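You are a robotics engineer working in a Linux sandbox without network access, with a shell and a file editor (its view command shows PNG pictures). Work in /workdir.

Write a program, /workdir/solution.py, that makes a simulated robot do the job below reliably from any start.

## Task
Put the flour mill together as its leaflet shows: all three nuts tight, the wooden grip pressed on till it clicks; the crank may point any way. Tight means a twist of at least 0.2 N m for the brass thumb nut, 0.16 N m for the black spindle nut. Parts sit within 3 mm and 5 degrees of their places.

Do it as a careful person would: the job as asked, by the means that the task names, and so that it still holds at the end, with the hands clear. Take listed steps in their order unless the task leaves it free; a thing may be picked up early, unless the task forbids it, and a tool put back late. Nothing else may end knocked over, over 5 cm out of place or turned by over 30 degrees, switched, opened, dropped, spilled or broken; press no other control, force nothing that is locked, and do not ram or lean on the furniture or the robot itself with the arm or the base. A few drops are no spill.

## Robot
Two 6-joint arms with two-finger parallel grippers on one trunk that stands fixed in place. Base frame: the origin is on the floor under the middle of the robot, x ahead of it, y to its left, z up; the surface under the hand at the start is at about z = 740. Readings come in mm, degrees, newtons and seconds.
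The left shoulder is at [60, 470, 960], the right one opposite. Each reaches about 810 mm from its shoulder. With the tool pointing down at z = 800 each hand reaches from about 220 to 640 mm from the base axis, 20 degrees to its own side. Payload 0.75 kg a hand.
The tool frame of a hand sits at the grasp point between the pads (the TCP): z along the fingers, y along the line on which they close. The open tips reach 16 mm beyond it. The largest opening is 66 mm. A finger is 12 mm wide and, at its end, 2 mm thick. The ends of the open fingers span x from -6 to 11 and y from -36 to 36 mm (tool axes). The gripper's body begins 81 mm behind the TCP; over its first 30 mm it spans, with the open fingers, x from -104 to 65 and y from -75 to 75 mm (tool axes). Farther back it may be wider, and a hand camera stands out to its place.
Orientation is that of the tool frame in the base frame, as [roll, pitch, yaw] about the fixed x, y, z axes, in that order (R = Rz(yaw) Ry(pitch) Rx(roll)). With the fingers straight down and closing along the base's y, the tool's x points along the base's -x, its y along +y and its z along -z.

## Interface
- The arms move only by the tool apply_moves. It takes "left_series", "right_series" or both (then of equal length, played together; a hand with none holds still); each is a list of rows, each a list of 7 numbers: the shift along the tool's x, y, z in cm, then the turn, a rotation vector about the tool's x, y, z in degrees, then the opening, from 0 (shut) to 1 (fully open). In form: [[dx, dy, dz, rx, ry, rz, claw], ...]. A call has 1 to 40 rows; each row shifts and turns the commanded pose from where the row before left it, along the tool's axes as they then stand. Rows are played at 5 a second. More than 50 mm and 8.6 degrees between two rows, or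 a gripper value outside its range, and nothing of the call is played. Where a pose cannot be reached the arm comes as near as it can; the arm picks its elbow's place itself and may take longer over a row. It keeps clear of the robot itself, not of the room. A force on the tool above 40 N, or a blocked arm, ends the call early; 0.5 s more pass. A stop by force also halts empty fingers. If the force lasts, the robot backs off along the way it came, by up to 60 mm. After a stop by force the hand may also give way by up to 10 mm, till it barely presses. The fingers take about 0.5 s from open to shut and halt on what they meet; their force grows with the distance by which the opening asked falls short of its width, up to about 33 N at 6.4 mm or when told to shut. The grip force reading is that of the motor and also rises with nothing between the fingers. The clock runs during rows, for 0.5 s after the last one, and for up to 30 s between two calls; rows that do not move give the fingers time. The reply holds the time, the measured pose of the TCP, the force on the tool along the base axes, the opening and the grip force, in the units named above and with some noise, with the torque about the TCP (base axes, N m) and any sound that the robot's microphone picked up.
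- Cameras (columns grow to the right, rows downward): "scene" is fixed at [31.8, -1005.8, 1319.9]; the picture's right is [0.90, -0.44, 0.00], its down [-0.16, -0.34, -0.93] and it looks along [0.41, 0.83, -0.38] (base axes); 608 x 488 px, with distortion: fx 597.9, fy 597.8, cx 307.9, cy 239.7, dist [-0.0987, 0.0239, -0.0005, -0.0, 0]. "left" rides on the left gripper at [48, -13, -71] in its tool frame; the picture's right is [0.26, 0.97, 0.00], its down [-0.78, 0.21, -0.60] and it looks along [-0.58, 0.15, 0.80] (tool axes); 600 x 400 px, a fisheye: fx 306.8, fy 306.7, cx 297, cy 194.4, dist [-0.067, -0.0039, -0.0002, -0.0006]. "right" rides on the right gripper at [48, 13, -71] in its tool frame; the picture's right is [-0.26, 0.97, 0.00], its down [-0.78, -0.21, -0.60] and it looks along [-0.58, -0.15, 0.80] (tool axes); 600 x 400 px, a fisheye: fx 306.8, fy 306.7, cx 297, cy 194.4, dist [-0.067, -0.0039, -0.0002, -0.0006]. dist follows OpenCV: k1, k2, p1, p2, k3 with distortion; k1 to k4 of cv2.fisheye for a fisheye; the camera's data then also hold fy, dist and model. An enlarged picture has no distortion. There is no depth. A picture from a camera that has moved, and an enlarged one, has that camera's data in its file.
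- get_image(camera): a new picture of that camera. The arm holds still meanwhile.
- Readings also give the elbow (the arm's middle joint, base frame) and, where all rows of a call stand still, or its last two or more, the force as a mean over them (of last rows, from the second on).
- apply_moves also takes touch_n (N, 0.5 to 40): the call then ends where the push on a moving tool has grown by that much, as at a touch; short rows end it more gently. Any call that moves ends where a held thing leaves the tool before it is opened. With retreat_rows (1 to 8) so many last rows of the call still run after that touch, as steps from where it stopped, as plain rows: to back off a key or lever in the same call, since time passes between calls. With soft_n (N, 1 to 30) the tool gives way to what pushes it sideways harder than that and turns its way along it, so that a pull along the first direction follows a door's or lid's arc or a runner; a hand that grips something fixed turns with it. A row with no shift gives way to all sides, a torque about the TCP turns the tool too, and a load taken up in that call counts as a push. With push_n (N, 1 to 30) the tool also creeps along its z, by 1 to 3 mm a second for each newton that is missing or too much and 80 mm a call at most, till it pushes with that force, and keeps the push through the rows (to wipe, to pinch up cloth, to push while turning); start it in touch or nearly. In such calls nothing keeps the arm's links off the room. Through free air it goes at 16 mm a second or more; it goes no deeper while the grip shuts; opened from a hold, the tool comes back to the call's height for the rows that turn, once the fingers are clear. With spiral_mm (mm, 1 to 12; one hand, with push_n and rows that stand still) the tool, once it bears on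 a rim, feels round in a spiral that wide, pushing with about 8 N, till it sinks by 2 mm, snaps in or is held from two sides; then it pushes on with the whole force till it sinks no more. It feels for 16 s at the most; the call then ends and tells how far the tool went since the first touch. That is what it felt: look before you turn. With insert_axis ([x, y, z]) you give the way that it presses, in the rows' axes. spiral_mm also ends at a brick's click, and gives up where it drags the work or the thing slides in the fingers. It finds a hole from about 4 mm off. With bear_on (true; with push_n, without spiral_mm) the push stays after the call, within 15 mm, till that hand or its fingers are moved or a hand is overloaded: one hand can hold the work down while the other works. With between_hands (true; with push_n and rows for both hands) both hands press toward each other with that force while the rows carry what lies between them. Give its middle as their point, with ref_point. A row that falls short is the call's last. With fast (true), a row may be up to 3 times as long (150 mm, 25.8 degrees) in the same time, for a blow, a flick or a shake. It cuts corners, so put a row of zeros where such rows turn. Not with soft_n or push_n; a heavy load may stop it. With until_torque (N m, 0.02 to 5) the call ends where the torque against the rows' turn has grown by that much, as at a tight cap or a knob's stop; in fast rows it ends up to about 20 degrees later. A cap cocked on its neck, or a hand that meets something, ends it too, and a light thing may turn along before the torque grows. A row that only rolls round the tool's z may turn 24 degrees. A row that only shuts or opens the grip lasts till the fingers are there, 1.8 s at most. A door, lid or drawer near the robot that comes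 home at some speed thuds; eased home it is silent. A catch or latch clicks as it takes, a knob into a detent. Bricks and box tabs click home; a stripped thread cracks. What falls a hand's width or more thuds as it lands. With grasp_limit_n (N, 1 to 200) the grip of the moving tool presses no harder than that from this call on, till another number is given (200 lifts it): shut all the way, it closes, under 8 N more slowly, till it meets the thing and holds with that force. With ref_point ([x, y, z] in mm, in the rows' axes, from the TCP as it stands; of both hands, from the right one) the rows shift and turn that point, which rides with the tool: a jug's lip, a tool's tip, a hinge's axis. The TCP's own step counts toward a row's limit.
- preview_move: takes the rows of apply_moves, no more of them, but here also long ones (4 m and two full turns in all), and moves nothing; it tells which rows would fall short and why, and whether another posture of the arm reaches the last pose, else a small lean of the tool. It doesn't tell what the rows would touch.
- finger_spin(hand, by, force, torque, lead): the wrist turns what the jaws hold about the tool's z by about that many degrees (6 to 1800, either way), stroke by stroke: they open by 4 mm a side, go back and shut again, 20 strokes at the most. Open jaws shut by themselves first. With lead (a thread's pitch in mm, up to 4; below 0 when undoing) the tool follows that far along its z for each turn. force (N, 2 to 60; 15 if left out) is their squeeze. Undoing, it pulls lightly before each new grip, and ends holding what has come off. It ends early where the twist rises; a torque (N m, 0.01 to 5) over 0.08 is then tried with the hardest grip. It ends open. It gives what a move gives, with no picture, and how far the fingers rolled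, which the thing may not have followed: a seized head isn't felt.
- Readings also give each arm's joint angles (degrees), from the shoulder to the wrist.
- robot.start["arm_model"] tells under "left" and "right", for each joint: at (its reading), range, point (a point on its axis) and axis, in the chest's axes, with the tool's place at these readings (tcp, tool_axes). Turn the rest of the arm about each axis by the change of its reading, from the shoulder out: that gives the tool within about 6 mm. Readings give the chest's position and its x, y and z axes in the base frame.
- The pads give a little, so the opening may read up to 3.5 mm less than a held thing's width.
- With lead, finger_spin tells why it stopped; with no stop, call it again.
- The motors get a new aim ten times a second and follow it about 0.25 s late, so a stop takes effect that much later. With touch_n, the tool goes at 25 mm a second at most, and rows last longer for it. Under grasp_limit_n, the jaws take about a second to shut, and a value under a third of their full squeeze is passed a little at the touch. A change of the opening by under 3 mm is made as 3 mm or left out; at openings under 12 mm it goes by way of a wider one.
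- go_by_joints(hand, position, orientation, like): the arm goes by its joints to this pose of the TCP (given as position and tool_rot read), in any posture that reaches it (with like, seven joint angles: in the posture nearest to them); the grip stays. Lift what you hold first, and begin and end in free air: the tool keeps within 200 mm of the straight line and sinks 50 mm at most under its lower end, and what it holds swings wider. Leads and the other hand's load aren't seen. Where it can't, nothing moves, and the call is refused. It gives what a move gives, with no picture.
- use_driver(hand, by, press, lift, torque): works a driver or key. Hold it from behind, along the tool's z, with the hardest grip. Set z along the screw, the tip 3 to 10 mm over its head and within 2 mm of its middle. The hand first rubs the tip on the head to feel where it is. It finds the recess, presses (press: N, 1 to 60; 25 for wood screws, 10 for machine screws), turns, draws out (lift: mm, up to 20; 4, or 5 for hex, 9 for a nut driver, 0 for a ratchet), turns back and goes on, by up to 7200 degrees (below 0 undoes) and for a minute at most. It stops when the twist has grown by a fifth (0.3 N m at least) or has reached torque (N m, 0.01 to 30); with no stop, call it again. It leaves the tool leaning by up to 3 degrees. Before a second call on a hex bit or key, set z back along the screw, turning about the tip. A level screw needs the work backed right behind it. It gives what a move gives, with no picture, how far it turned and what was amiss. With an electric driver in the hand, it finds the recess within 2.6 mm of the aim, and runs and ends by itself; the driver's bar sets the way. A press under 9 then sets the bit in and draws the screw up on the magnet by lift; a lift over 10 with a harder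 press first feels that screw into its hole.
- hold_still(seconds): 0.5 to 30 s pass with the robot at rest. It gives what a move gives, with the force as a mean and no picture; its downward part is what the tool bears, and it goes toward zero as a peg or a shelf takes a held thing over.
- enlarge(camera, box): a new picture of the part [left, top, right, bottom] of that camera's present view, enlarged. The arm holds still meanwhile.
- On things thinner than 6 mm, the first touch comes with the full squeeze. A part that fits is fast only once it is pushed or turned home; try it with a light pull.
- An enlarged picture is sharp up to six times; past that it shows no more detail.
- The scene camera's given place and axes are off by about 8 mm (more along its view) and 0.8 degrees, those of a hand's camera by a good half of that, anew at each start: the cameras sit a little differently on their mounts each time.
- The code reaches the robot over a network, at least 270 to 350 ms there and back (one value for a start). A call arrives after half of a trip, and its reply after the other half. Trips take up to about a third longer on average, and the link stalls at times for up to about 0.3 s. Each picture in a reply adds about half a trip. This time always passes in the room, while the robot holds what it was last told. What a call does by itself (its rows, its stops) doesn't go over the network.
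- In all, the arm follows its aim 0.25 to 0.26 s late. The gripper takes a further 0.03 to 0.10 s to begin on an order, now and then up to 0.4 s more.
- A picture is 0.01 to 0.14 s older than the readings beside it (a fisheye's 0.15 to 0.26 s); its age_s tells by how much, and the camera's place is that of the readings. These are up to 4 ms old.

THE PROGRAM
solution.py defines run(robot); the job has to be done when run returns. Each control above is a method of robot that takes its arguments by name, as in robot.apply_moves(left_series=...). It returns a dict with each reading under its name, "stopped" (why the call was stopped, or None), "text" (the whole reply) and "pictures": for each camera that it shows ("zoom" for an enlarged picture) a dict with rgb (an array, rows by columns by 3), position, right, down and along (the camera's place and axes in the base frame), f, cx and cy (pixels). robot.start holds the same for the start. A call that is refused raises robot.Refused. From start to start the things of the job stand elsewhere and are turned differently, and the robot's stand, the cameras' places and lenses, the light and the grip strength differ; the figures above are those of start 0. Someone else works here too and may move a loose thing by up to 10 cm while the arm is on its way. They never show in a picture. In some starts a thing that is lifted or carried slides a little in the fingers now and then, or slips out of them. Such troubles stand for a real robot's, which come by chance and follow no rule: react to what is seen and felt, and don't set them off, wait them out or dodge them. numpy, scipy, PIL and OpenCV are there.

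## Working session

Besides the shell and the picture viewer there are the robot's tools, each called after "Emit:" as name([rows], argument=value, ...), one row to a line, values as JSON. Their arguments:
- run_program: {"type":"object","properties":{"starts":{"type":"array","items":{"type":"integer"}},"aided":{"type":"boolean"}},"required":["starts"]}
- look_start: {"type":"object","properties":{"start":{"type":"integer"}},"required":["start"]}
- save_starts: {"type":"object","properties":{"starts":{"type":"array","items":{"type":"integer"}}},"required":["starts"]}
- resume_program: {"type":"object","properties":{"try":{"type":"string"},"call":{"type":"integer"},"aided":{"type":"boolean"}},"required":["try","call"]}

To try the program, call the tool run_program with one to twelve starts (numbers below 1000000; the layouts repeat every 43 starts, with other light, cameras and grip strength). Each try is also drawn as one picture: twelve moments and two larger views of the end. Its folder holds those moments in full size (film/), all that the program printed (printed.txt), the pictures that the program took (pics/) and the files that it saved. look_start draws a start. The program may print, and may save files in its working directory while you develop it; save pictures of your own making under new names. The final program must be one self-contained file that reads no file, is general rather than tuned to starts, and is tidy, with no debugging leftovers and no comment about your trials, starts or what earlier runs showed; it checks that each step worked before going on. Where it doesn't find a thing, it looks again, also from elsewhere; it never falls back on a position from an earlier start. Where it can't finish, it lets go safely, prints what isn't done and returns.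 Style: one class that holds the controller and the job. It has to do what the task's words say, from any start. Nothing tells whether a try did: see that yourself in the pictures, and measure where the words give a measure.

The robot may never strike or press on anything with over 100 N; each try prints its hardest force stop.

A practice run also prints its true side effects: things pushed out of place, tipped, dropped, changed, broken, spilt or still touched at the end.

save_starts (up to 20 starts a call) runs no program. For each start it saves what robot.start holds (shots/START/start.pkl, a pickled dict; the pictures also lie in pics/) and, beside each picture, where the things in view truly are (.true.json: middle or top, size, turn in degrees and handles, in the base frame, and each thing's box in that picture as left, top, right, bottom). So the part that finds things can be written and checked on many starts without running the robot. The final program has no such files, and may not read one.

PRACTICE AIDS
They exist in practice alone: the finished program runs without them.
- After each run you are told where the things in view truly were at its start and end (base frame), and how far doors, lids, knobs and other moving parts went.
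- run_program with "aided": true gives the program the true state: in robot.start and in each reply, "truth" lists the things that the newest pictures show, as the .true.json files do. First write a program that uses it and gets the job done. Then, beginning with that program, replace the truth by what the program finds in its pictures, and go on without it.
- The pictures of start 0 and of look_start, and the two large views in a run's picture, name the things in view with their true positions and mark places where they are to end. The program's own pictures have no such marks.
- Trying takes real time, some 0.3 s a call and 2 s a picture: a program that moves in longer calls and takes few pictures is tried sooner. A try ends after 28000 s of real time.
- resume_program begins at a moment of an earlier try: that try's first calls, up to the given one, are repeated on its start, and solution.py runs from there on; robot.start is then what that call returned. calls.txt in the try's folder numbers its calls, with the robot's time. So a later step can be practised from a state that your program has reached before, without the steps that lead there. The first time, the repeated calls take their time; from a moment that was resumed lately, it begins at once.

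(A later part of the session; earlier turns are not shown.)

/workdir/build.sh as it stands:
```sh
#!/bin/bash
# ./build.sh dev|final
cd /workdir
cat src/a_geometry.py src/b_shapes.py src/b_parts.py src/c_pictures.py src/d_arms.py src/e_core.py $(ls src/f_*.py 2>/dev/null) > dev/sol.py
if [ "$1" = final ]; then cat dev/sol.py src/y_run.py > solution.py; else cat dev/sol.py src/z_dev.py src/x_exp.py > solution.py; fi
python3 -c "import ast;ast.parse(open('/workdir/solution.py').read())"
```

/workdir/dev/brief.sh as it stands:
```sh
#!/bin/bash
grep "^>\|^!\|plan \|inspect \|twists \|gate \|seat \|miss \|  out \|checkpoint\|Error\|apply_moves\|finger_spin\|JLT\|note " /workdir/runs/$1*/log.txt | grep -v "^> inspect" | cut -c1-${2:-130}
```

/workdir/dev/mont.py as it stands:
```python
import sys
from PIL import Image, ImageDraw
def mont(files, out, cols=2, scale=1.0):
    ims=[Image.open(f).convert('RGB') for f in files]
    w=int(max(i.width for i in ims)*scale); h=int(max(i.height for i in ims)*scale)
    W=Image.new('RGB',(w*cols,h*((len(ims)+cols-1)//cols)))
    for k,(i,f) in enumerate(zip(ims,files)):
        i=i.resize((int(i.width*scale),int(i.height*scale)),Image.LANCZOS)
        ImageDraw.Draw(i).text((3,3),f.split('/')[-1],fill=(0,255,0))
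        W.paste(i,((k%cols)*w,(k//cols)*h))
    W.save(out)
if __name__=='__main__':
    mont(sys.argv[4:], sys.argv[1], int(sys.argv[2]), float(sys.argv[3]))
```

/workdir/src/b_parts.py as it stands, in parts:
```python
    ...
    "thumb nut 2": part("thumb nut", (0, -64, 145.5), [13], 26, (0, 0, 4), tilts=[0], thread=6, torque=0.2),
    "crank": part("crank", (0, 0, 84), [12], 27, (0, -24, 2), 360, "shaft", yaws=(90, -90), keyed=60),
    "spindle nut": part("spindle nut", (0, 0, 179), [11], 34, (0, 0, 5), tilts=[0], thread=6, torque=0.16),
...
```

```bash
cd /workdir && cat src/b_shapes.py src/x_exp.py /tmp/x_main.py src/z_dev.py; cat resume.txt
```

```text
@lru_cache(None)
def fingers(width):
    """Both fingers in the tool's frame."""
    pieces = []
    for side in (-1, 1):
        def spots(*points):
            return [(x + 2.8, side * (width / 2 + y), z) for x, y, z in points]
        pieces += [path(spots((5, -0.1, 16), (-5, -0.1, 16), (-23.7, 5.1, -34))),
                   path(spots((5, 1.1, 16), (13.2, 22.5, -29))),
                   hull(spots((5, 0.4, 16), (-5, 0.4, 16), (5, 1, 16), (-5, 1, 16), (-36, 9, -68), (-36, 36, -68),
                              (19, 36, -60), (20, 7, -50), (20, 7, -68))),
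                   hull(spots((19, 7, -48), (19, 40, -48), (30, 7, -53), (30, 40, -53), (33, 7, -68), (33, 40, -68),
                              (19, 7, -68), (19, 40, -68)))]
    return shape(*pieces)


@lru_cache(None)
def gripper(width):
    """The room that a hand takes up: fingers, rail, camera, motor, housing and wrist."""
    sections = ((-4, 8, 0, 2, 16), (-27, 17, 4, 24, -35), (-33, 27, 6, 28, -50), (-25, 19, 7, 28, -75))
    return shape(*(hull([(x, side * (width / 2 + y), z) for x0, x1, y0, y1, z in sections for x, y in oblong(x0, x1, y0, y1)])
                   for side in (-1, 1)),
                 block(-29, 18, -76, 76, -100, -76), block(-37, 29, -76, 76, -100, -96), block(18, 65, -28, 28, -94, -71),
                 block(-104, 15, -30, 30, -150, -100), block(-40, 40, -40, 40, -230, -130))


def rod(radius, y, top):
    return turned([(radius, 56), (radius, top - 2), (0.65 * radius, top)], rings=[(0.65 * radius, top), (radius, 56)], at=(0, y))


def nut(radius, collar, shoulder, height, bore):
    return turned([(collar, 0), (collar, shoulder - 0.01), (radius, shoulder), (radius, height - 1), (radius - 0.7, height)],
                  [(bore, 0), (bore, height)], [(radius, shoulder), (radius - 0.4, height - 0.2), (bore, height)])


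def plate(corners, low, high):
    return shape(path(level(corners, low), True), path(level(corners, high), True),
                 hull(level(corners[::3], low) + level(corners[::3], high)))


MOUTH = path([(-67, -30, 12.3), (-67, -30, 43.2), (-67, 30, 43.2), (-67, 30, 12.3)], True)
SHAPES = {
    "body": shape(
        MOUTH, path(level(oblong(-67, 67, -79, 79), 56), True),
        *(path(level(oblong(-68, 68, -80, 80), z), True) for z in (5, 44.6, 55.2)),
        *(path([(x, y, 12), (x, y, 44)]) for x, y in oblong(-67, 67, -78.3, 78.3)),
        block(-66.8, 66.8, -78, 78, 4, 55.9), block(-68, 68, -80, 80, 45, 55.2),
        rod(4, 0, 190.3), rod(3, 64, 158.6), rod(3, -64, 158.6)),
    "drawer": shape(
        prism(oblong(-45.3, -38, -34, 34), 0.3, 34.8), block(-68, -45, -7.5, 7.5, 11, 26),
        path(level(oblong(-38, 68, -27.8, 27.8), 28.1)), path(level(oblong(-38, 64.4, -24.2, 24.2), 28.1)),
        path(level(oblong(-38, 68, -27.8, 27.8), 0.3)), *(path([(68, y, 0), (68, y, 28)]) for y in (-27.8, 27.8)),
        block(-38, 68, -27.8, -24.2, 0, 28), block(-38, 68, 24.2, 27.8, 0, 28), block(64.4, 68, -27.8, 27.8, 0, 28),
        block(-38, 68, -27.8, 27.8, 0, 3)),
    "grey stone": turned([(28, 0), (28, 18)], [(4.5, 0), (4.5, 18)], [(28, 0.9), (28, 17.5), (4.5, 16.8)]),
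    "bush": turned([(9, 0), (9, 8.3), (8.3, 9)], [(4.5, 0), (4.5, 9)], [(9, 0.7), (9, 8.3), (8.3, 9), (5.5, 9), (4.5, 8)]),
    "shaft": shape(prism(hexagon(20.2), 0, 14), prism(hexagon(13.3), 84, 96),
                   turned([(9, 14), (9, 83.2), (8.2, 84)], rings=[(9, 83.2), (4.4, 96)])),
    "beige stone": shape(turned([(28, 0), (28, 20)], [(11, 0), (11, 20)], [(28, 0.6), (28, 19)]),
                         path(level(hexagon(21.2), 20), True)),
    "casing": turned([(40, 0), (40, 42)], [(29.2, 0), (29.2, 40), (31.4, 42)], [(40, 0.2), (40, 42), (31.4, 42), (29.2, 40)]),
    "hopper": turned([(32, 0), (32, 5), (51, 28), (51, 41)], [(13.4, 0), (13.4, 5), (49.3, 29), (49.3, 41)],
                     [(51, 41), (49.3, 41), (51, 28), (49.3, 29), (13.4, 5)]),
    "pillar": turned([(9, 0), (9, 81.5), (8.5, 82)], [(3.5, 0), (3.5, 82)], [(9, 0.5), (9, 81.5), (3.5, 81)]),
    "bridge": shape(prism(oblong(-15, 15, -78, 78), 0, 8), circle(9.6, 8), circle(3.6, 8, (0, 64)), circle(3.6, 8, (0, -64))),
    "crank": shape(plate(rounded([(-10.4, -86.4), (10.4, -86.4), (14.5, 13.9), (-14.5, 13.9)], [9.8, 9.8, 7.5, 7.5]), 0.2, 12),
                   path(level(hexagon(14.2), 12), True), turned([(3.9, 12), (3.9, 30)], rings=[(3.2, 30)], at=(0, -76))),
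    "thumb nut": nut(13, 7, 4.5, 14, 3.6),
    "spindle nut": nut(16.7, 9, 4.8, 17, 4.5),
    "grip": turned([(10, 0), (10, 20), (13, 23), (13, 35.5), (9, 38), (3, 40)], rings=[(10, 0.2), (13, 23), (13, 35.5)]),
}


def experiment(s):
    if not s.resumed:
        if "truth" in s.robot.start: from_truth(s)
        s.move({h: [s.station(h, np.array((550, g * 40)))] for h, g in zip(HANDS, (1, -1))})
        for h in HANDS:
            v = s.shoot(h, carry(s.pose(h), [(0, -50, 16), (0, 50, 16), (0, 0, -20)])); s.match(v, h + " fingers")
        s.find_mill()
        if "truth" not in s.robot.start: s.survey()
        s.fetch_mill(DOCK); s.tell("body"); s.checkpoint("body")
    for n in list(PARTS)[1:]:
        if n not in s.mounted():
            s.insist(s.put_on, n)
            if PARTS[n].thread: s.checkpoint("on " + n)
        elif s.resumed != "on" + n.replace(" ", ""): continue
        if PARTS[n].thread: s.insist(s.tighten, n)
        s.tell(n, "body")
        if n == "drawer": s.fetch_mill(BENCH); s.tell(n, "body")
        s.checkpoint(n)
def experiment(s):
    if not s.resumed:
        if "truth" in s.robot.start: from_truth(s)
        s.move({h: [s.station(h, np.array((550, g * 40)))] for h, g in zip(HANDS, (1, -1))})
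        for h in HANDS:
            v = s.shoot(h, carry(s.pose(h), [(0, -50, 16), (0, 50, 16), (0, 0, -20)])); s.match(v, h + " fingers")
        s.find_mill()
        if "truth" not in s.robot.start: s.survey()
        s.fetch_mill(DOCK); s.tell("body"); s.checkpoint("body")
    for n in list(PARTS)[1:]:
        if n not in s.mounted():
            s.insist(s.put_on, n)
            if PARTS[n].thread: s.checkpoint("on " + n)
        elif s.resumed != "on" + n.replace(" ", ""): continue
        if PARTS[n].thread: s.insist(s.tighten, n)
        s.tell(n, "body")
        if n == "drawer": s.fetch_mill(BENCH); s.tell(n, "body")
        s.checkpoint(n)


# ================================================================ DEV ONLY
import pickle, time, os, traceback
np.set_printoptions(precision=2, suppress=True, linewidth=220)
LOG = open("log.txt", "w")
def say(*a):
    print(*a, file=LOG); LOG.flush()


NAMES={'red mill body':'body','flour drawer':'drawer','grey millstone':'grey stone','brass bush':'bush','drive shaft':'shaft','beige millstone':'beige stone','wooden stone casing':'casing','copper hopper':'hopper','black pillar':'pillar','red bridge bar':'bridge','mill crank':'crank','brass thumb nut':'thumb nut','black spindle nut':'spindle nut','wooden crank grip':'grip'}


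class Tap:
    def __init__(s, robot):
        s.robot, s.start, s.Refused, s.calls = robot, robot.start, robot.Refused, []
        s.true, s.offset = {}, 0; s.keep("start", {}, robot.start)
    def keep(s, name, kw, r):
        d = {k: v for k, v in r.items() if k != "pictures"}
        d["pictures"] = {c: {k: v for k, v in p.items() if k != "rgb"} for c, p in r.get("pictures", {}).items()}
        s.calls.append((name, kw, d))
    def __getattr__(s, name):
        def call(**kw):
            r = getattr(s.robot, name)(**kw); s.keep(name, kw, r)
            notes = [l for l in r["text"].split("\n") if l and not l.startswith(("left_", "right_", "t:", "chest", "truth")) and "joints allow" not in l and "stops so far" not in l]
            for t in r.get("truth", []):
                if t["name"] in NAMES: s.true.setdefault(NAMES[t["name"]], [])
            for n in {NAMES.get(t["name"]) for t in r.get("truth", [])} - {None}: s.true[n] = [t for t in r["truth"] if NAMES.get(t["name"]) == n]
            if name not in ("get_image", "enlarge") and (notes or r["stopped"]): say("   #%d" % (len(s.calls) - 1), name, r["stopped"], " | ".join(notes)[:400])
            return r
        return call


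class Dev(MillAssembler):
    def __init__(s, robot):
        s.views, s.fits, s.number = [], [], 0
        super().__init__(robot)
    def shoot(s, camera, *a, **k):
        v = super().shoot(camera, *a, **k); s.number += 1; v.number = s.number
        v.canvas = v.rgb.astype("u1").copy(); v.call = len(s.robot.calls) - 1
        s.views.append(v); s.flush(3)
        return v
    def flush(s, keep):
        while len(s.views) > keep:
            v = s.views.pop(0); cv2.imwrite("v%03d.jpg" % v.number, v.canvas[..., ::-1], [cv2.IMWRITE_JPEG_QUALITY, 88])
    def match(s, view, name, *a, **k):
        before = inv(s.pose(view.camera)) @ s.pose(name); t = time.process_time()
        global align
        real, got = align, []
        def spy(*args):
            got.append((args, real(*args))); return got[-1][1]
        align = spy
        try: score = super().match(view, name, *a, **k)
        finally: align = real
        after = inv(s.pose(view.camera)) @ s.pose(name)
        args, fit = min(got, key=lambda g: norm(gap(g[1].pose, after)) if g[1] else 0) if score else got[0]
        if fit:
            after = inv(s.pose(view.camera)) @ s.pose(name); took = not np.allclose(after, before); R = s.pose(view.camera)[:3, :3]; g = gap(fit.pose, before)
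            say("   v%03d %-5s %-13s %s %.2f n%4d u%.1f" % (view.number, view.camera[:5], name, ("ok " if args is got[0][0] else "JLT") if took else "REJ", fit.score, fit.count, norm(fit.unknowns)), np.r_[R @ g[:3], R @ g[3:]].round(1), "%.1fs" % (time.process_time() - t))
            P, T = visible(view, args[1], fit.pose, args[3], 5)
            for u, v in project(view, carry(fit.pose, P)).round().astype(int): view.canvas[v:v + 2, u] = (0, 255, 0) if took else (255, 0, 255)
            s.fits.append(dict(view=view.number, camera=view.camera, name=name, before=before, pose=fit.pose, cov=args[4], score=fit.score, took=took,
                               world={n: inv(s.pose(view.camera)) @ s.pose(n) for n in [*s.parts(), *HANDS]}, widths={h: a.width for h, a in s.arms.items()}, cam=s.pose(view.camera)))
        else: say("   v%03d %-5s %-13s hidden" % (view.number, view.camera[:5], name))
        return score
    def play(s, paths, *a, **k):
        ok = super().play(paths, *a, **k)
        for h, p in paths.items():
            e = gap(s.pose(h), p[-1])
            say("   #%d %-5s to" % (len(s.robot.calls) - 1, h), p[-1][:3, 3].round(0), "err", e.round(1), "F", np.round(s.reply[h + "_wrist_force"]), "w", s.reply[h + "_width"], *(["strain", s.arms[h].strain.round(1)] if k.get("contact") else []))
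        return ok
    def squeeze(s, **k):
        super().squeeze(**k); say("   #%d squeeze" % (len(s.robot.calls) - 1), k, [(s.reply[h + "_width"], s.reply[h + "_finger_force"]) for h in k])
    def plan_pick(s, name):
        t = time.process_time(); c, h, g = r = super().plan_pick(name); T = s.pose(name) @ g
        say("   plan", name, h, "cost %.1f tilt %.0f swing %.0f" % (c, 180 - lean(T), wrap(facing(T) - outward(s.arms[h], T))), "place %.1f %s" % (lambda c, t: (c, np.array(t)))(*s.plan_place(name, h, g)), "%.1fs" % (time.process_time() - t))
        return r
    def roll(s, hand, turn, *a, **k):
        ok = super().roll(hand, turn, *a, **k)
        if abs(turn) > 5: say("   #%d roll %.0f ->" % (len(s.robot.calls) - 1, turn), s.arms[hand].joints[5], s.pose(hand)[:3, 3].round(1), "F", np.round(s.reply[hand + "_wrist_force"]), "w", s.arms[hand].width, s.reply[hand + "_finger_force"])
        return ok
    def tell(s, *names):
        for n in names:
            T = s.pose(n); B = s.bones(n); c = (B.min(0) + B.max(0)) / 2
            say("   est", n, c.round(1), "z %.1f..%.1f yaw %.1f lean %.1f" % (B[:, 2].min(), B[:, 2].max(), heading(T) - 90, lean(T)), "true", [(t["centre"], t["foot_top_z"], t["yaw"]) for t in s.robot.true.get(PARTS[n].kind, [])])
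    def checkpoint(s, tag):
        pickle.dump({k: v for k, v in s.__dict__.items() if k not in ("robot", "views", "fits", "number")} | {"start": s.robot.start}, open("state_%s.pkl" % tag.replace(" ", ""), "wb"))
        say("checkpoint", tag, "call", len(s.robot.calls) - 1 + s.robot.offset)
    def close(s):
        s.flush(0); pickle.dump((s.robot.calls, s.fits), open("tap.pkl", "wb"))
        for h, a in s.arms.items(): say(h, "flaws", a.flaws, "mount", gap(s.items[h + " camera"].pose, a.mount))
        say("cpu", time.process_time())


def traced(name):
    inner = getattr(MillAssembler, name)
    def outer(s, *a, **k):
        say("> %s #%d t%.0f" % (name, len(s.robot.calls) - 1, s.reply["t"]), *[x for x in a if isinstance(x, (str, int, float))])
        try: return inner(s, *a, **k)
        except Setback as e:
            say("! Setback in", name, e); raise
    setattr(Dev, name, outer)
for _n in ("survey", "search", "find_mill", "fetch_mill", "drag", "grasp", "set_down", "place", "pass_gate", "find", "tighten", "press", "verify", "thread", "screw", "assemble", "release", "inspect"):
    if hasattr(MillAssembler, _n): traced(_n)


def from_truth(s):
    for t in s.robot.start["truth"]:
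        if t["name"] in NAMES:
            n = NAMES[t["name"]]; T = flat(*t["centre"][:2], t["foot_top_z"][0], t["yaw"] + 90)
            if n in ("pillar", "thumb nut"): n += " 2" if n + " 1" in s.items else " 1"
            s.enter(n, None, T @ flat(2, 38, 0) if n == "crank" else T, [2, 2, 1, .05, .05, 1.5 * bool(PARTS[n].period)])


def run(robot):
    tap = Tap(robot)
    if "arm_model" in robot.start and robot.start["t"] < 0.01: job = Dev(tap); job.resumed = None
    else:
        file, call = open("/workdir/resume.txt").read().split(); state = pickle.load(open(file, "rb"))
        job = Dev.__new__(Dev); tap.start, tap.offset = state.pop("start"), int(call); job.__dict__.update(state, robot=tap, views=[], fits=[], number=0, resumed=file.split("state_")[1][:-4])
    try: experiment(job)
    except Exception: say(traceback.format_exc()); print(traceback.format_exc()[-600:])
    finally: job.close()
/workdir/runs/032_start2/state_onthumbnut1.pkl 432
```

```bash
cd /workdir && cat src/f_1_plan.py >/dev/null; cat src/f_2_find.py src/f_3_drag.py; dev/brief.sh 033_start2 170 | tail -30
```

```text
    # ------------------------------------------------------------ finding the parts

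    def station(self, hand, spot, away=400):
        """The tool pose from which a hand's camera overlooks a spot on the table."""
        arm = self.arms[hand]
        return viewpoint(arm, np.r_[spot, TABLE], bearing(spot - arm.shoulder[:2]), 0, away)

    def trial(self, view, kind, pose):
        """Fits a shape to a picture near a pose in the base frame, without learning from it."""
        (camera, twist), model, radius = self.locate(view.camera), SHAPES[kind], norm(BONES[kind][:, :2], axis=1).max()
        into, tilt = inv(camera), 0.5 + np.sqrt(np.diag(twist @ self.covariance @ twist.T)[3:5].max())
        axes, ray = np.kron(np.eye(2), into[:3, :3]), np.r_[carry(into, pose[:3, 3]), 0, 0, 0]
        spread = [1 + 0.03 * radius] * 3 + [tilt, tilt, max(3, 180 / radius)]
        fit = align(view, model, into @ pose, self.screens(view, None),
                    axes * np.square(spread) @ axes.T + np.outer(ray, ray) * (9 / norm(ray)) ** 2)
        if not fit:
            return Record(kind=kind, pose=pose, score=0.0)
        showing = min(fit.count / max(len(visible(view, model, fit.pose, [])[0]), 1), 1)
        return Record(kind=kind, pose=camera @ fit.pose, score=merit(fit) * showing ** 0.3)

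    def guesses(self, hand, pictures, names):
        """What may be one of the named parts in the first of some pictures; close-ups check it and join the pictures."""
        wide, camera, known, found = pictures[0], self.pose(hand + " camera"), self.things(), []

        def allowed(spots):
            free = norm(spots[:, :2] - self.arms[hand].shoulder[:2], axis=1) < 730
            for thing in known:
                free[free] = distance(SHAPES[thing.kind], carry(inv(thing.pose), spots[free] + 5 * Z)) > 0
            return free

        for kind, period in {PARTS[name].kind: PARTS[name].period for name in names}.items():
            poses = sweep(wide, SHAPES[kind], flat(0, 0, TABLE + 10 * (kind != "body")), period, camera, allowed, self.screens(wide, None))
            rough = [guess for guess in (self.trial(wide, kind, pose) for pose in poses[:8])
                     if guess.score > 0.35 and not any(overlap(guess, thing) for thing in known)]
            scores, places = np.array([guess.score for guess in rough]), np.array([guess.pose[:2, 3] for guess in rough])
            for best in peaks(scores, places, 4, 12):
                points = carry(rough[best].pose, BONES[kind])
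                views = [view for view in pictures[1:] if inside(view, project(view, carry(inv(camera), points)), 10).all()
                         and (view.f[0] > 4 * self.lenses[hand].f[0] or np.ptp(points, axis=0).max() > 90)]
                if not views:
                    views = [self.shoot(hand, points, 100)]
                    pictures += views
                found.append(self.trial(max(views, key=lambda view: view.f[0]), kind, rough[best].pose))
        return found

    def things(self):
        return [Record(kind=PARTS[name].kind, pose=self.pose(name)) for name in self.parts()]

    def missing(self, names):
        return [name for name in names if name not in self.parts()]

    def adopt(self, guesses, names, least):
        """Shares the guesses out among the missing parts and enters those that score well enough."""
        names, known = self.missing(names), self.things()
        open_guesses = [guess for guess in guesses if guess.score > 0.4 and not any(overlap(guess, thing) for thing in known)]
        for guess in best_choice(open_guesses, [PARTS[name].kind for name in names]):
            if guess.score >= least:
                name = next(name for name in self.missing(names) if PARTS[name].kind == guess.kind)
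                pose = flat(*guess.pose[:2, 3], max(guess.pose[2, 3], TABLE), heading(guess.pose))
                self.enter(name, None, pose, [8, 8, 4, 0.05, 0.05, 5 * bool(PARTS[name].period)])
        return len(self.missing(names)) < len(names)

    def search(self, names, spots, away=400):
        """Overlooks spots on the table in turn until the named parts are found."""
        guesses = []
        for spot in np.array(spots, float):
            if not self.missing(names):
                return
            hand = HANDS[int(spot[1] < 0)]
            self.travel(hand, self.station(hand, spot, away), self.post(other(hand)) if "body" in self.parts() else None)
            if "body" in self.parts():
                self.look(hand, "body")
            pictures = [self.shoot(hand, np.r_[spot, TABLE] + 0.44 * away * np.array([X, Y, -X, -Y]))]
            for _ in range(2):
                guesses += self.guesses(hand, pictures, self.missing(names))
                if not self.adopt(guesses, names, 0.8):
                    break
        self.adopt(guesses, names, 0.56)

    def find(self, name):
        """Looks for a lost part round its last place, then for all loose parts all over the table."""
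        last = self.items[name].pose[:2, 3] if name in self.items else np.array([550, 0])
        self.search([name], [last])
        self.search([name], last + [(0, 70), (0, -70), (-70, 0)], 340)
        if self.missing([name]):
            self.survey()
        if self.missing([name]):
            raise Setback(f"the {name} was not found")

    def survey(self):
        loose = [name for name in PARTS if name != "body" and name not in self.mounted()]
        for name in set(loose) & set(self.items):
            self.items[name].lost = True
        for spots, away in ROUNDS:
            self.search(loose, spots, away)

    def find_mill(self):
        """Finds the mill's body, and tells its front from its back by the mouth for the drawer."""
        for spots, away in [([(550, 40), (550, -40)], 400), *ROUNDS]:
            self.search(["body"], spots, away)
        if self.missing(["body"]):
            raise Setback("the mill's body was not found")
        body, mouths = self.pose("body"), []
        body = flat(*body[:2, 3], TABLE, wrap(heading(body), 180))
        self.enter("body", None, body, [20, 20, 1, 0.05, 0.05, 4])
        self.move({hand: self.flight(hand, self.station(hand, body[:2, 3])) for hand in HANDS})
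        for hand in HANDS:
            view = self.shoot(hand, self.bones("body"))
            self.match(view, "body")
            pose = inv(self.pose(view.camera)) @ self.pose("body")
            mouths.append(agreement(view, [pose], *outline(MOUTH, X), 2)[0])
        if max(mouths) < 0.3:
            self.items["body"].pose = self.pose("body") @ flat(0, 0, 0, 180)
        say("mouths", mouths)

    # ------------------------------------------------------------ bringing the mill within reach

    def fetch_mill(self, stand):
        """Slides the mill along the table by its side rods, to an x, y and heading."""
        for _ in range(9):
            body = self.pose("body")
            way, turn = stand[:2] - body[:2, 3], wrap(stand[2] - heading(body))
            if norm(way) < 15 and abs(turn) < 8:
                return
            legs = np.ceil(max(norm(way) / 125, abs(turn) / 38))
            self.drag(flat(*(body[:2, 3] + way / [legs, 1]), body[2, 3], heading(body) + turn / legs))
        raise Setback("the mill could not be brought within reach")

    def rod_grasp(self, hand, goal):
        """The side rod nearer to a hand, and a grasp of it whose pads face the pull; both in the mill's frame."""
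        body, arm = self.pose("body"), self.arms[hand]
        side = 1 if (body[1, 1] > 0) == (hand == "left") else -1
        rod, options = np.array([0, 64 * side, 80]), []
        for tilt in (30, 37, 44, 52):
            for swing in range(-60, 61, 10):
                grasp = pointing(rod, swing - 90 * side, tilt)
                options.append((0.2 * abs(swing) + 0.1 * tilt, [body @ grasp, goal @ grasp, blend(
                    arm, body @ grasp, goal @ grasp, 0.5, carry((body + goal) / 2, rod))], grasp))
        return rod, self.choose(hand, options, 30, self.obstacles(body[:3, 3], ["body"]), body[2, 3])[1]

    def drag(self, goal):
        rods, grasps = zip(*(self.rod_grasp(hand, goal) for hand in HANDS))

        def holding(body, back=0.0):
            return {hand: [body @ grasp @ frame((0, 0, -back))] for hand, grasp in zip(HANDS, grasps)}

        self.move({hand: self.flight(hand, poses[0]) for hand, poses in holding(self.pose("body"), 70).items()})
        for hand in HANDS:
            if not self.look(hand, "body"):
                raise Setback("the mill is not where it was")
        for arm in self.arms.values():
            arm.opening = 36
        self.move(holding(self.pose("body")), 15)
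        self.squeeze(left=0, right=0)
        start = body = self.pose("body")
        spots = [carry(inv(self.pose(hand)) @ body, rod) for hand, rod in zip(HANDS, rods)]
        held = all(1 < arm.width < 9 for arm in self.arms.values())
        for share in (0.3, 0.65, 1, 1):
            if held and (norm(gap(goal, body)[:2]) > 7 or abs(gap(goal, body)[5]) > 5):
                held = self.move(holding(flat(0, 0, 3) @ nudge(start, share * gap(goal, start))), 10, contact=True)
                left, right = (carry(self.pose(hand), spot) for hand, spot in zip(HANDS, spots))
                body = flat(*(left + right)[:2] / 2, body[2, 3], bearing((left - right) * rods[0][1]) - 90)
        self.enter("body", None, body, [6, 6, 1, 0.1, 0.1, 4] if held else [15, 15, 1, 0.1, 0.1, 8])
        self.move({hand: [self.pose(hand)] for hand in HANDS})
        self.squeeze(left=36, right=36)
        self.move({hand: [self.pose(hand) @ frame((0, 0, -70))] for hand in HANDS})
        self.squeeze(left=66, right=66)
        for hand in HANDS:
            self.look(hand, "body")
> place #92 t986 thumb nut 2 right
> pass_gate #94 t993 thumb nut 2 right 13
   miss [1.21 0.1 ] [-0.    0.1   1.21  0.01 -0.02  0.1 ]
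   gate 13 lag 12.4
   gate 13 lag 13.2
   miss [0.02 1.13] [-0.64 -0.95  0.02 -0.36  0.3   0.04]
   v026 right thumb nut 2   JLT 0.82 n 276 u0.3 [ 0.  -0.2 -0.4  0.5  1.  -0.7] 0.5s
   gate 13 lag 5.8
   out 5.4332665413404255
   inspect thumb nut 2 [0.24 0.55 0.71 0.71 0.59]
   seat thumb nut 2 [ 0.09 -0.25  6.36] lean 0.7 yaw -100.0
checkpoint on thumb nut 2 call 560
> tighten #128 t1046 thumb nut 2
   #190 apply_moves stopped in row 5 (right hand): the torque grew by the amount asked; the commanded pose is now the measured one stopped in row 5 (right hand): the torq
   twists [0.2  0.21 0.23 0.19 0.17 0.13 0.09 0.14 0.19 0.19 0.25 0.26 0.28 0.36]
   inspect thumb nut 2 [0.73 0.39 0.03 0.19]
   seat thumb nut 2 [-0.18 -0.38  0.41] lean 1.2 yaw -100.0
checkpoint thumb nut 2 call 648
> grasp #216 t1209 crank
   plan crank right cost 2.7 tilt 0 swing 68 place 0.7 [60  0] 0.0s
! Setback in grasp the fingers missed the crank
note the fingers missed the crank
> grasp #227 t1231 crank
   plan crank right cost 2.7 tilt 0 swing 67 place 0.7 [60  0] 0.0s
! Setback in grasp the fingers missed the crank
note the fingers missed the crank
> grasp #240 t1251 crank
   plan crank right cost 2.7 tilt 0 swing 68 place 0.7 [60  0] 0.0s
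! Setback in grasp the fingers missed the crank
note the fingers missed the crank
```

```bash
cd /workdir && sed -i 's/"crank": part("crank", (0, 0, 84), \[12\], 27,/"crank": part("crank", (0, 0, 84), [12], 25,/' src/b_parts.py && grep -n '"crank"' src/b_parts.py && ./build.sh dev && echo "/workdir/runs/033_start2/state_thumbnut2.pkl 648" > resume.txt && grep -n "squeeze" runs/033_start2/log.txt | tail -8
```

```text
31:    "crank": part("crank", (0, 0, 84), [12], 25, (0, -24, 2), 360, "shaft", yaws=(90, -90), keyed=60),
33:    "grip": part("grip", (0, -76, 12), [18], 26, (0, 0, 22), on="crank", tilts=(0, 15, 25)),
391:   #232 squeeze {'right': 47} [(47.1, 0.0)]
395:   #236 squeeze {'right': 0} [(22.0, 32.9)]
399:   #238 squeeze {'right': 29.0} [(29.0, 0.1)]
401:   #240 squeeze {'right': 66} [(66.0, 0.1)]
409:   #245 squeeze {'right': 47} [(47.1, 0.0)]
411:   #247 squeeze {'right': 0} [(22.0, 33.1)]
415:   #249 squeeze {'right': 29.0} [(29.0, 0.1)]
417:   #251 squeeze {'right': 66} [(66.0, 0.0)]
```

Emit:
resume_program(try="033_start2", call=648, aided=true)

```text
start 2: the program ran to its end; ended at 1597 s after 223 calls; force stops 0; side effects: none; picture: runs/034_start2/film.png
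truly, at the start (base frame, mm): red mill body middle [536.0, -5.0, 835.0], turned -95.0 degrees; flour drawer middle [500.0, -155.0, 767.0], turned -90.0 degrees; grey millstone middle [431.0, 208.0, 759.0], turned -96.0 degrees; brass bush middle [525.0, 328.0, 754.0], turned -96.0 degrees; drive shaft middle [643.0, 169.0, 798.0], turned -96.0 degrees; beige millstone middle [443.0, 317.0, 760.0], turned -96.0 degrees; wooden stone casing middle [540.0, 193.0, 771.0], turned -96.0 degrees; copper hopper middle [629.0, 298.0, 770.0], turned -96.0 degrees; black pillar middle [677.0, -180.0, 791.0], turned -90.0 degrees; black pillar middle [677.0, -280.0, 791.0], turned -90.0 degrees; red bridge bar middle [620.0, -230.0, 762.0], turned -90.0 degrees; mill crank middle [558.0, -278.0, 765.0], turned -90.0 degrees; brass thumb nut middle [500.0, -235.0, 757.0], turned -90.0 degrees; brass thumb nut middle [500.0, -305.0, 757.0], turned -90.0 degrees; black spindle nut middle [440.0, -235.0, 758.0], turned -90.0 degrees; wooden crank grip middle [440.0, -305.0, 770.0], turned -90.0 degrees
truly, at the end (base frame, mm): red mill body middle [304.0, -3.0, 835.0], turned -29.0 degrees; flour drawer middle [288.0, -30.0, 768.0], turned -29.0 degrees; drive shaft middle [304.0, -2.0, 870.0], turned -114.0 degrees; beige millstone middle [304.0, -2.0, 823.0], turned -60.0 degrees; wooden stone casing middle [304.0, -3.0, 816.0], turned -155.0 degrees; copper hopper middle [304.0, -3.0, 854.0], turned -165.0 degrees; black pillar middle [248.0, 28.0, 836.0], turned -48.0 degrees; black pillar middle [360.0, -33.0, 836.0], turned 33.0 degrees; red bridge bar middle [304.0, -3.0, 881.0], turned -29.0 degrees; mill crank middle [563.0, -278.0, 765.0], turned -90.0 degrees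; brass thumb nut middle [248.0, 28.0, 892.0], turned -83.0 degrees; brass thumb nut middle [360.0, -33.0, 892.0], turned -137.0 degrees; black spindle nut middle [441.0, -235.0, 758.0], turned -90.0 degrees; wooden crank grip middle [441.0, -305.0, 770.0], turned -90.0 degrees; crank board middle [556.0, -229.0, 752.0], turned -90.0 degrees; flour mill leaflet middle [819.0, 25.0, 873.0], turned -91.0 degrees
in put_on
    out = self.inspect(name, self.place(name, hand))
                             ~~~~~~~~~~^^^^^^^^^^^^
  File "solution.py", line 1592, in outer
    try: return inner(s, *a, **k)
                ~~~~~^^^^^^^^^^^^
  File "solution.py", line 1370, in place
    self.pass_gate(name, hand, yaw, gate)
    ~~~~~~~~~~~~~~^^^^^^^^^^^^^^^^^^^^^^^
  File "solution.py", line 1592, in outer
    try: return inner(s, *a, **k)
                ~~~~~^^^^^^^^^^^^
  File "solution.py", line 1345, in pass_gate
    raise Setback(f"the {name} does not go on")
<run_path>.Setback: the crank does not go on
```

```bash
cd /workdir && sed -n 1,75p runs/034_start2/log.txt | cut -c1-190
```

```text
> grasp #0 t1209 crank
   plan crank right cost 2.9 tilt 0 swing 68 place 0.9 [60  0] 0.1s
   #1 right to [ 560. -263.  856.] err [-0.6 -0.5 -7.  -0.8  0.3  0.2] F [-1. -0.  3.] w 66.0
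   #1 left  to [180. 162. 978.] err [-0.6  0.4 -4.6  0.7  0.3  0.3] F [-0.  0.  3.] w 66.0
   v001 right crank         ok  0.88 n 501 u2.5 [-3.8 -1.9  2.2  0.   0.  -0.8] 0.3s
   #3 right to [ 557. -265.  808.] err [ 1.8 -0.1  2.1 -0.3 -0.1  0.2] F [2. 1. 3.] w 66.0
   v002 right crank         ok  0.91 n 514 u0.9 [ 0.1 -0.5  0.  -0.  -0.1  0.2] 0.3s
   #5 squeeze {'right': 45} [(45.1, 0.1)]
   #6 right to [ 557. -265.  770.] err [ 0.8 -1.5 -0.2 -0.4 -0.2 -0. ] F [2. 1. 3.] w 45.1
   #7 right to [ 557. -265.  770.] err [-0.3  0.1 -1.5  0.1 -0.1 -0.1] F [4. 2. 0.] w 45.1
   #8 right to [ 557. -265.  770.] err [-0.6 -0.  -1.2  0.1  0.   0.2] F [-4. -2.  0.] w 45.1
   #9 squeeze {'right': 0} [(22.0, 33.2)]
   #10 right to [ 556. -265.  794.] err [-0.3  0.1 -3.3 -0.3  0.4  0. ] F [ 1. -0. -5.] w 22.0
   v003 right crank         ok  0.85 n 408 u2.4 [ 0.1  0.5  0.3 -2.3 -3.   0.3] 0.3s
> place #11 t1230 crank right
   v004 left  body          ok  0.78 n 673 u1.0 [ 0.1  0.  -0.2  0.1 -0.  -0. ] 0.2s
   #13 right to [301. -25. 950.] err [-3.4  0.7  4.1  0.2 -0.7  0.3] F [1. 2. 3.] w 22.0
> pass_gate #13 t1236 crank right 12
   v005 right crank         ok  0.83 n 394 u0.6 [ 0.   0.   0.  -0.  -0.1 -0. ] 0.1s
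   v005 right body          ok  0.79 n 369 u3.4 [-1.6  1.  -1.5  0.1  0.1 -0.1] 0.2s
   v005 right grey stone    hidden
   v005 right bush          hidden
   v005 right shaft         hidden
   v005 right beige stone   hidden
   v005 right casing        hidden
   v005 right hopper        ok  0.73 n 200 u2.2 [ 0.2  0.1  0.  -0.1  0.2  0. ] 0.1s
   v005 right pillar 1      ok  0.84 n  19 u1.4 [ 0.1  0.  -0.  -0.  -0.  -0.1] 0.0s
   v005 right pillar 2      ok  0.82 n  20 u1.9 [ 0.  -0.2  0.1  0.1  0.1 -0. ] 0.0s
   v005 right bridge        ok  0.76 n 198 u2.2 [ 0.  -0.   0.4  0.   0.   0. ] 0.1s
   v005 right thumb nut 1   ok  0.74 n  54 u1.3 [-0.1  0.   0.1  0.   0.  -0. ] 0.0s
   v005 right thumb nut 2   ok  0.90 n 122 u0.8 [ 0.1  0.  -0.  -0.   0.   0. ] 0.0s
   v006 left  crank         REJ 0.33 n 293 u2.0 [-0.4 -0.3 -0.1  0.1 -0.1 -0. ] 0.2s
   v006 left  body          REJ 0.53 n  52 u4.3 [ 0.5  0.   0.8 -0.1 -0.   0. ] 0.1s
   v006 left  grey stone    hidden
   v006 left  bush          hidden
   v006 left  shaft         ok  0.56 n 217 u3.3 [ 0.4  0.2  0.6 -0.   0.   0. ] 0.1s
   v006 left  beige stone   hidden
   v006 left  casing        hidden
   v006 left  hopper        ok  0.88 n 133 u3.7 [-0.2 -0.1  0.2 -0.2  0.  -0. ] 0.1s
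   v006 left  pillar 1      hidden
   v006 left  pillar 2      hidden
   v006 left  bridge        ok  0.84 n 129 u1.3 [-0.1  0.1 -0.  -0.   0.   0. ] 0.1s
   v006 left  thumb nut 1   ok  0.76 n  31 u0.7 [-0.1  0.  -0.  -0.  -0.   0. ] 0.0s
   v006 left  thumb nut 2   ok  0.68 n  92 u2.3 [ 0.  -0.1 -0.2  0.1  0.1 -0. ] 0.1s
   #16 right to [301. -25. 938.] err [-0.4 -0.9 -3.  -0.4  0.3  0.1] F [-3. -7. -1.] w 22.0
   v007 right crank         ok  0.81 n 398 u0.3 [ 0.   0.   0.  -0.  -0.1 -0. ] 0.1s
   v007 right body          ok  0.79 n 395 u2.8 [-0.6  0.1 -0.8 -0.   0.  -0.1] 0.2s
   v007 right grey stone    hidden
   v007 right bush          hidden
   v007 right shaft         hidden
   v007 right beige stone   hidden
   v007 right casing        hidden
   v007 right hopper        ok  0.71 n 239 u2.2 [ 0.1 -0.1  0.2  0.1  0.1 -0. ] 0.1s
   v007 right pillar 1      ok  0.89 n  16 u0.5 [ 0.  0. -0. -0. -0. -0.] 0.0s
   v007 right pillar 2      ok  0.89 n  29 u1.4 [ 0.  -0.   0.   0.1  0.  -0. ] 0.0s
   v007 right bridge        ok  0.78 n 194 u2.9 [ 0.   0.1  0.3 -0.  -0.   0. ] 0.1s
   v007 right thumb nut 1   ok  0.74 n  28 u0.3 [ 0. -0. -0. -0.  0.  0.] 0.0s
   v007 right thumb nut 2   ok  0.91 n 129 u2.1 [ 0.1  0.1  0.1 -0.   0.   0. ] 0.0s
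   v008 left  crank         REJ 0.29 n 278 u2.4 [ 0.5  0.2 -0.1  0.   0.1  0.1] 0.2s
   v008 left  body          REJ 0.62 n  25 u2.0 [ 0.1 -0.1  0.3 -0.  -0.1  0. ] 0.1s
   v008 left  grey stone    hidden
   v008 left  bush          hidden
   v008 left  shaft         ok  0.62 n 173 u0.7 [ 0.   0.1  0.1 -0.  -0.  -0. ] 0.1s
   v008 left  beige stone   hidden
   v008 left  casing        hidden
   v008 left  hopper        ok  0.85 n 164 u1.6 [-0.1  0.   0.1 -0.   0.  -0. ] 0.1s
   v008 left  pillar 1      hidden
   v008 left  pillar 2      hidden
   v008 left  bridge        ok  0.83 n 173 u0.7 [ 0.  -0.1 -0.  -0.   0.   0. ] 0.1s
   v008 left  thumb nut 1   ok  0.65 n  94 u1.3 [-0.   0.1 -0.  -0.   0.1 -0. ] 0.1s
   v008 left  thumb nut 2   ok  0.60 n 103 u1.0 [-0.  -0.   0.   0.1  0.  -0. ] 0.0s
   #19 right to [301. -25. 936.] err [ 0.2  0.8 -1.2  0.   0.1 -0.2] F [ 3.  6. -0.] w 22.0
   #20 right to [301. -25. 936.] err [-0.   0.9 -0.5  0.2  0.1 -0.2] F [ 6. 11. -1.] w 22.0
   #21 right to [301. -25. 936.] err [-1.  -1.3 -0.1 -0.2  0.3  0.4] F [ 1.  1. -3.] w 22.0
   #22 right to [301. -25. 936.] err [ 1.5  0.6  1.5  0.3 -0.4 -0.4] F [ 0.  2. -2.] w 22.0
```

```bash
cd /workdir && grep -v "hidden\|pillar\|thumb nut\|hopper\|bridge\|body " runs/034_start2/log.txt | sed -n 28,90p | cut -c1-170; python3 dev/mont.py /tmp/m.jpg 3 0.8 runs/034_start2/v00{2,5,6,7,8,9}.jpg
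```

```text
   #22 right to [301. -25. 936.] err [ 1.5  0.6  1.5  0.3 -0.4 -0.4] F [ 0.  2. -2.] w 22.0
   #23 right to [301. -25. 936.] err [-0.   0.7  1.7  0.3  0.2  0.2] F [-0.  1. -1.] w 22.0
   miss [1.78 0.76] [-0.17  0.75  1.77  0.27  0.17  0.24]
   #24 right to [301. -25. 926.] err [ 1.9  2.6  7.9  0.7 -0.5 -0.3] F [ 2.  2. 11.] w 22.0 strain [ 0.   0.3  1.1  0.1 -0.5 -0.3]
   v009 right crank         ok  0.78 n 409 u1.9 [-0.  0. -0.  0.  0. -0.] 0.1s
   gate 12 lag 12.6
   #26 right to [301. -25. 935.] err [ 0.2  0.7 -0.2 -0.1 -0.1 -0. ] F [-3. -5. -2.] w 22.0
   #27 right to [301. -25. 930.] err [ 0.8  2.7  4.7  0.9 -0.2  0.2] F [-2. -5. -1.] w 22.0 strain [ 0.   0.   0.5 -0.   0.1  0.3]
   v010 right crank         ok  0.79 n 404 u1.9 [-0.  0. -0.  0.  0. -0.] 0.1s
   gate 12 lag 12.5
   #29 right to [301. -25. 945.] err [0.2 2.2 0.6 0.1 0.1 0. ] F [ 0. -0. -5.] w 22.0
   v011 right crank         ok  0.82 n 388 u0.8 [ 0.   0.   0.   0.2  0.  -0.1] 0.1s
   v012 left  crank         REJ 0.37 n 275 u4.0 [ 0.7  0.2  0.9  0.1 -0.   0.1] 0.2s
   v012 left  shaft         ok  0.57 n 221 u0.2 [ 0.   0.1  0.   0.  -0.  -0. ] 0.1s
   #32 right to [301. -25. 938.] err [-0.2  1.3  2.   0.4 -0.1 -0.1] F [1. 1. 2.] w 22.0
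   v013 right crank         ok  0.81 n 397 u0.6 [ 0.   0.   0.   0.1  0.  -0. ] 0.1s
   v014 left  crank         REJ 0.34 n 282 u2.6 [0.5 0.1 0.  0.  0.1 0.1] 0.2s
   v014 left  shaft         ok  0.56 n 224 u0.7 [ 0.1  0.1  0.   0.  -0.  -0. ] 0.1s
   #35 right to [301. -25. 936.] err [ 0.2  0.7 -0.   0.1 -0.1  0.2] F [1. 1. 2.] w 22.0
   #36 right to [301. -25. 936.] err [-0.5 -0.2 -1.8 -0.1  0.1 -0.1] F [4. 6. 4.] w 22.0
   miss [-1.85  0.51] [-0.48 -0.21 -1.85 -0.13  0.06 -0.13]
   #37 right to [301. -25. 926.] err [ 1.3  2.4  7.5  0.8 -0.2  0.2] F [ 1.  2. 12.] w 22.0 strain [ 0.   0.3  0.9  0.  -0.5  0.3]
   v015 right crank         JLT 0.83 n 407 u0.9 [-0.5  0.1  1.2  1.5  2.4 -0.2] 0.5s
   gate 12 lag 13.9
   #39 right to [301. -25. 935.] err [-0.3  1.2 -0.4 -0.   0.2  0. ] F [ -5. -10.  -3.] w 22.0
   #40 right to [301. -25. 930.] err [-0.9  0.5  4.4  0.4 -0.2  0.3] F [-5. -9. -2.] w 22.0 strain [-0.1  0.2 -0.1  0.   0.   0. ]
   v016 right crank         ok  0.81 n 407 u0.8 [-0.  0.  0.  0.  0. -0.] 0.1s
   gate 12 lag 12.5
   #42 right to [301. -25. 945.] err [-0.9  1.   0.7 -0.1  0.1 -0. ] F [-1. -2.  0.] w 22.0
   v017 right crank         ok  0.83 n 397 u0.5 [ 0.  -0.   0.   0.1  0.  -0. ] 0.1s
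   v018 left  crank         REJ 0.43 n 277 u1.9 [ 0.4  0.1 -0.3  0.1  0.1  0.1] 0.2s
   v018 left  shaft         ok  0.57 n 221 u0.5 [-0.   0.1 -0.1  0.  -0.  -0. ] 0.1s
   #45 right to [301. -25. 938.] err [ 0.2  1.6  2.   0.3 -0.1  0.3] F [0. 1. 2.] w 22.0
   v019 right crank         ok  0.80 n 396 u0.3 [-0. -0.  0.  0.  0. -0.] 0.2s
   v020 left  crank         REJ 0.35 n 281 u2.3 [-0.2 -0.  -0.4  0.  -0.   0. ] 0.2s
   v020 left  shaft         ok  0.55 n 227 u1.0 [ 0.1  0.2  0.   0.  -0.  -0. ] 0.1s
   #48 right to [301. -25. 936.] err [-0.5  0.5 -1.4  0.1  0.1  0. ] F [1. 3. 6.] w 22.0
   #49 right to [301. -25. 936.] err [ 0.2 -0.8  0.3 -0.3  0.3 -0.1] F [-3. -4. -2.] w 22.0
   #50 right to [301. -25. 936.] err [ 0.5  0.5 -1.4  0.1 -0.1  0.1] F [4. 9. 1.] w 22.0
   #51 right to [301. -25. 936.] err [ 0.1 -0.4 -1.2 -0.2  0.1  0.1] F [ 1.  4. -4.] w 22.0
   miss [-1.26  0.45] [-0.   -0.45 -1.26 -0.17  0.08  0.12]
   #52 right to [301. -25. 926.] err [ 0.3  0.5  6.   0.6 -0.2  0.1] F [ 2.  0. 12.] w 22.0 strain [ 0.   0.6  0.2 -0.  -0.1  0.1]
   v021 right crank         JLT 0.81 n 406 u0.4 [ 0.1  0.3  1.9  3.5 -0.1 -0.1] 0.5s
   gate 12 lag 13.4
   #54 right to [301. -24. 934.] err [ 0.   0.6 -0.6  0.   0.2 -0.3] F [ -5. -10.  -2.] w 22.0
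   #55 right to [301. -24. 929.] err [-0.2  0.8  4.1  0.4 -0.2 -0.1] F [ -6. -12.   3.] w 22.0 strain [-0.1  0.3  0.2  0.  -0.1 -0.2]
   v022 right crank         ok  0.79 n 404 u1.0 [ 0.   0.  -0.   0.1  0.1 -0. ] 0.1s
   gate 12 lag 11.7
   #57 right to [301. -24. 944.] err [-0.5  0.1 -3.8 -0.2  0.2  0.1] F [-4. -9. -3.] w 22.0
   v023 right crank         ok  0.81 n 399 u1.0 [ 0.  -0.1  0.   0.2 -0.  -0. ] 0.1s
   v024 left  crank         REJ 0.33 n 289 u1.5 [0.3 0.  0.2 0.1 0.  0.1] 0.2s
   v024 left  shaft         ok  0.59 n 226 u1.3 [ 0.3  0.3 -0.   0.  -0.   0. ] 0.1s
   #60 right to [301. -24. 937.] err [ 0.2  1.7  0.5  0.2 -0.   0. ] F [-3. -6. -0.] w 22.0
   v025 right crank         ok  0.81 n 399 u0.3 [ 0.  -0.   0.   0.1  0.  -0. ] 0.1s
   v026 left  crank         REJ 0.33 n 279 u1.0 [ 0.1 -0.   0.1  0.1 -0.   0. ] 0.1s
   v026 left  shaft         ok  0.56 n 218 u1.2 [ 0.2  0.2 -0.   0.  -0.  -0. ] 0.1s
   #63 right to [301. -24. 935.] err [-0.3  1.1  0.1  0.1  0.1  0. ] F [2. 3. 2.] w 22.0
   #64 right to [301. -24. 935.] err [-0.8  0.4 -0.4 -0.2  0.2  0. ] F [ 3.  6. -0.] w 22.0
   #65 right to [301. -24. 935.] err [-0.2  0.1 -1.3 -0.1  0.1  0. ] F [ 5. 11. -0.] w 22.0
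   miss [-1.34  0.32] [-0.29  0.12 -1.34 -0.09  0.11  0.04]
   #66 right to [301. -24. 925.] err [ 0.1 -0.   6.3  0.5 -0.3  0.1] F [ 2.  3. 10.] w 22.0 strain [-0.   0.3  0.   0.  -0.2  0. ]
   v027 right crank         JLT 0.80 n 409 u0.5 [ 0.2  0.3  0.9  2.4 -2.   0.4] 0.4s
   gate 12 lag 12.6
```

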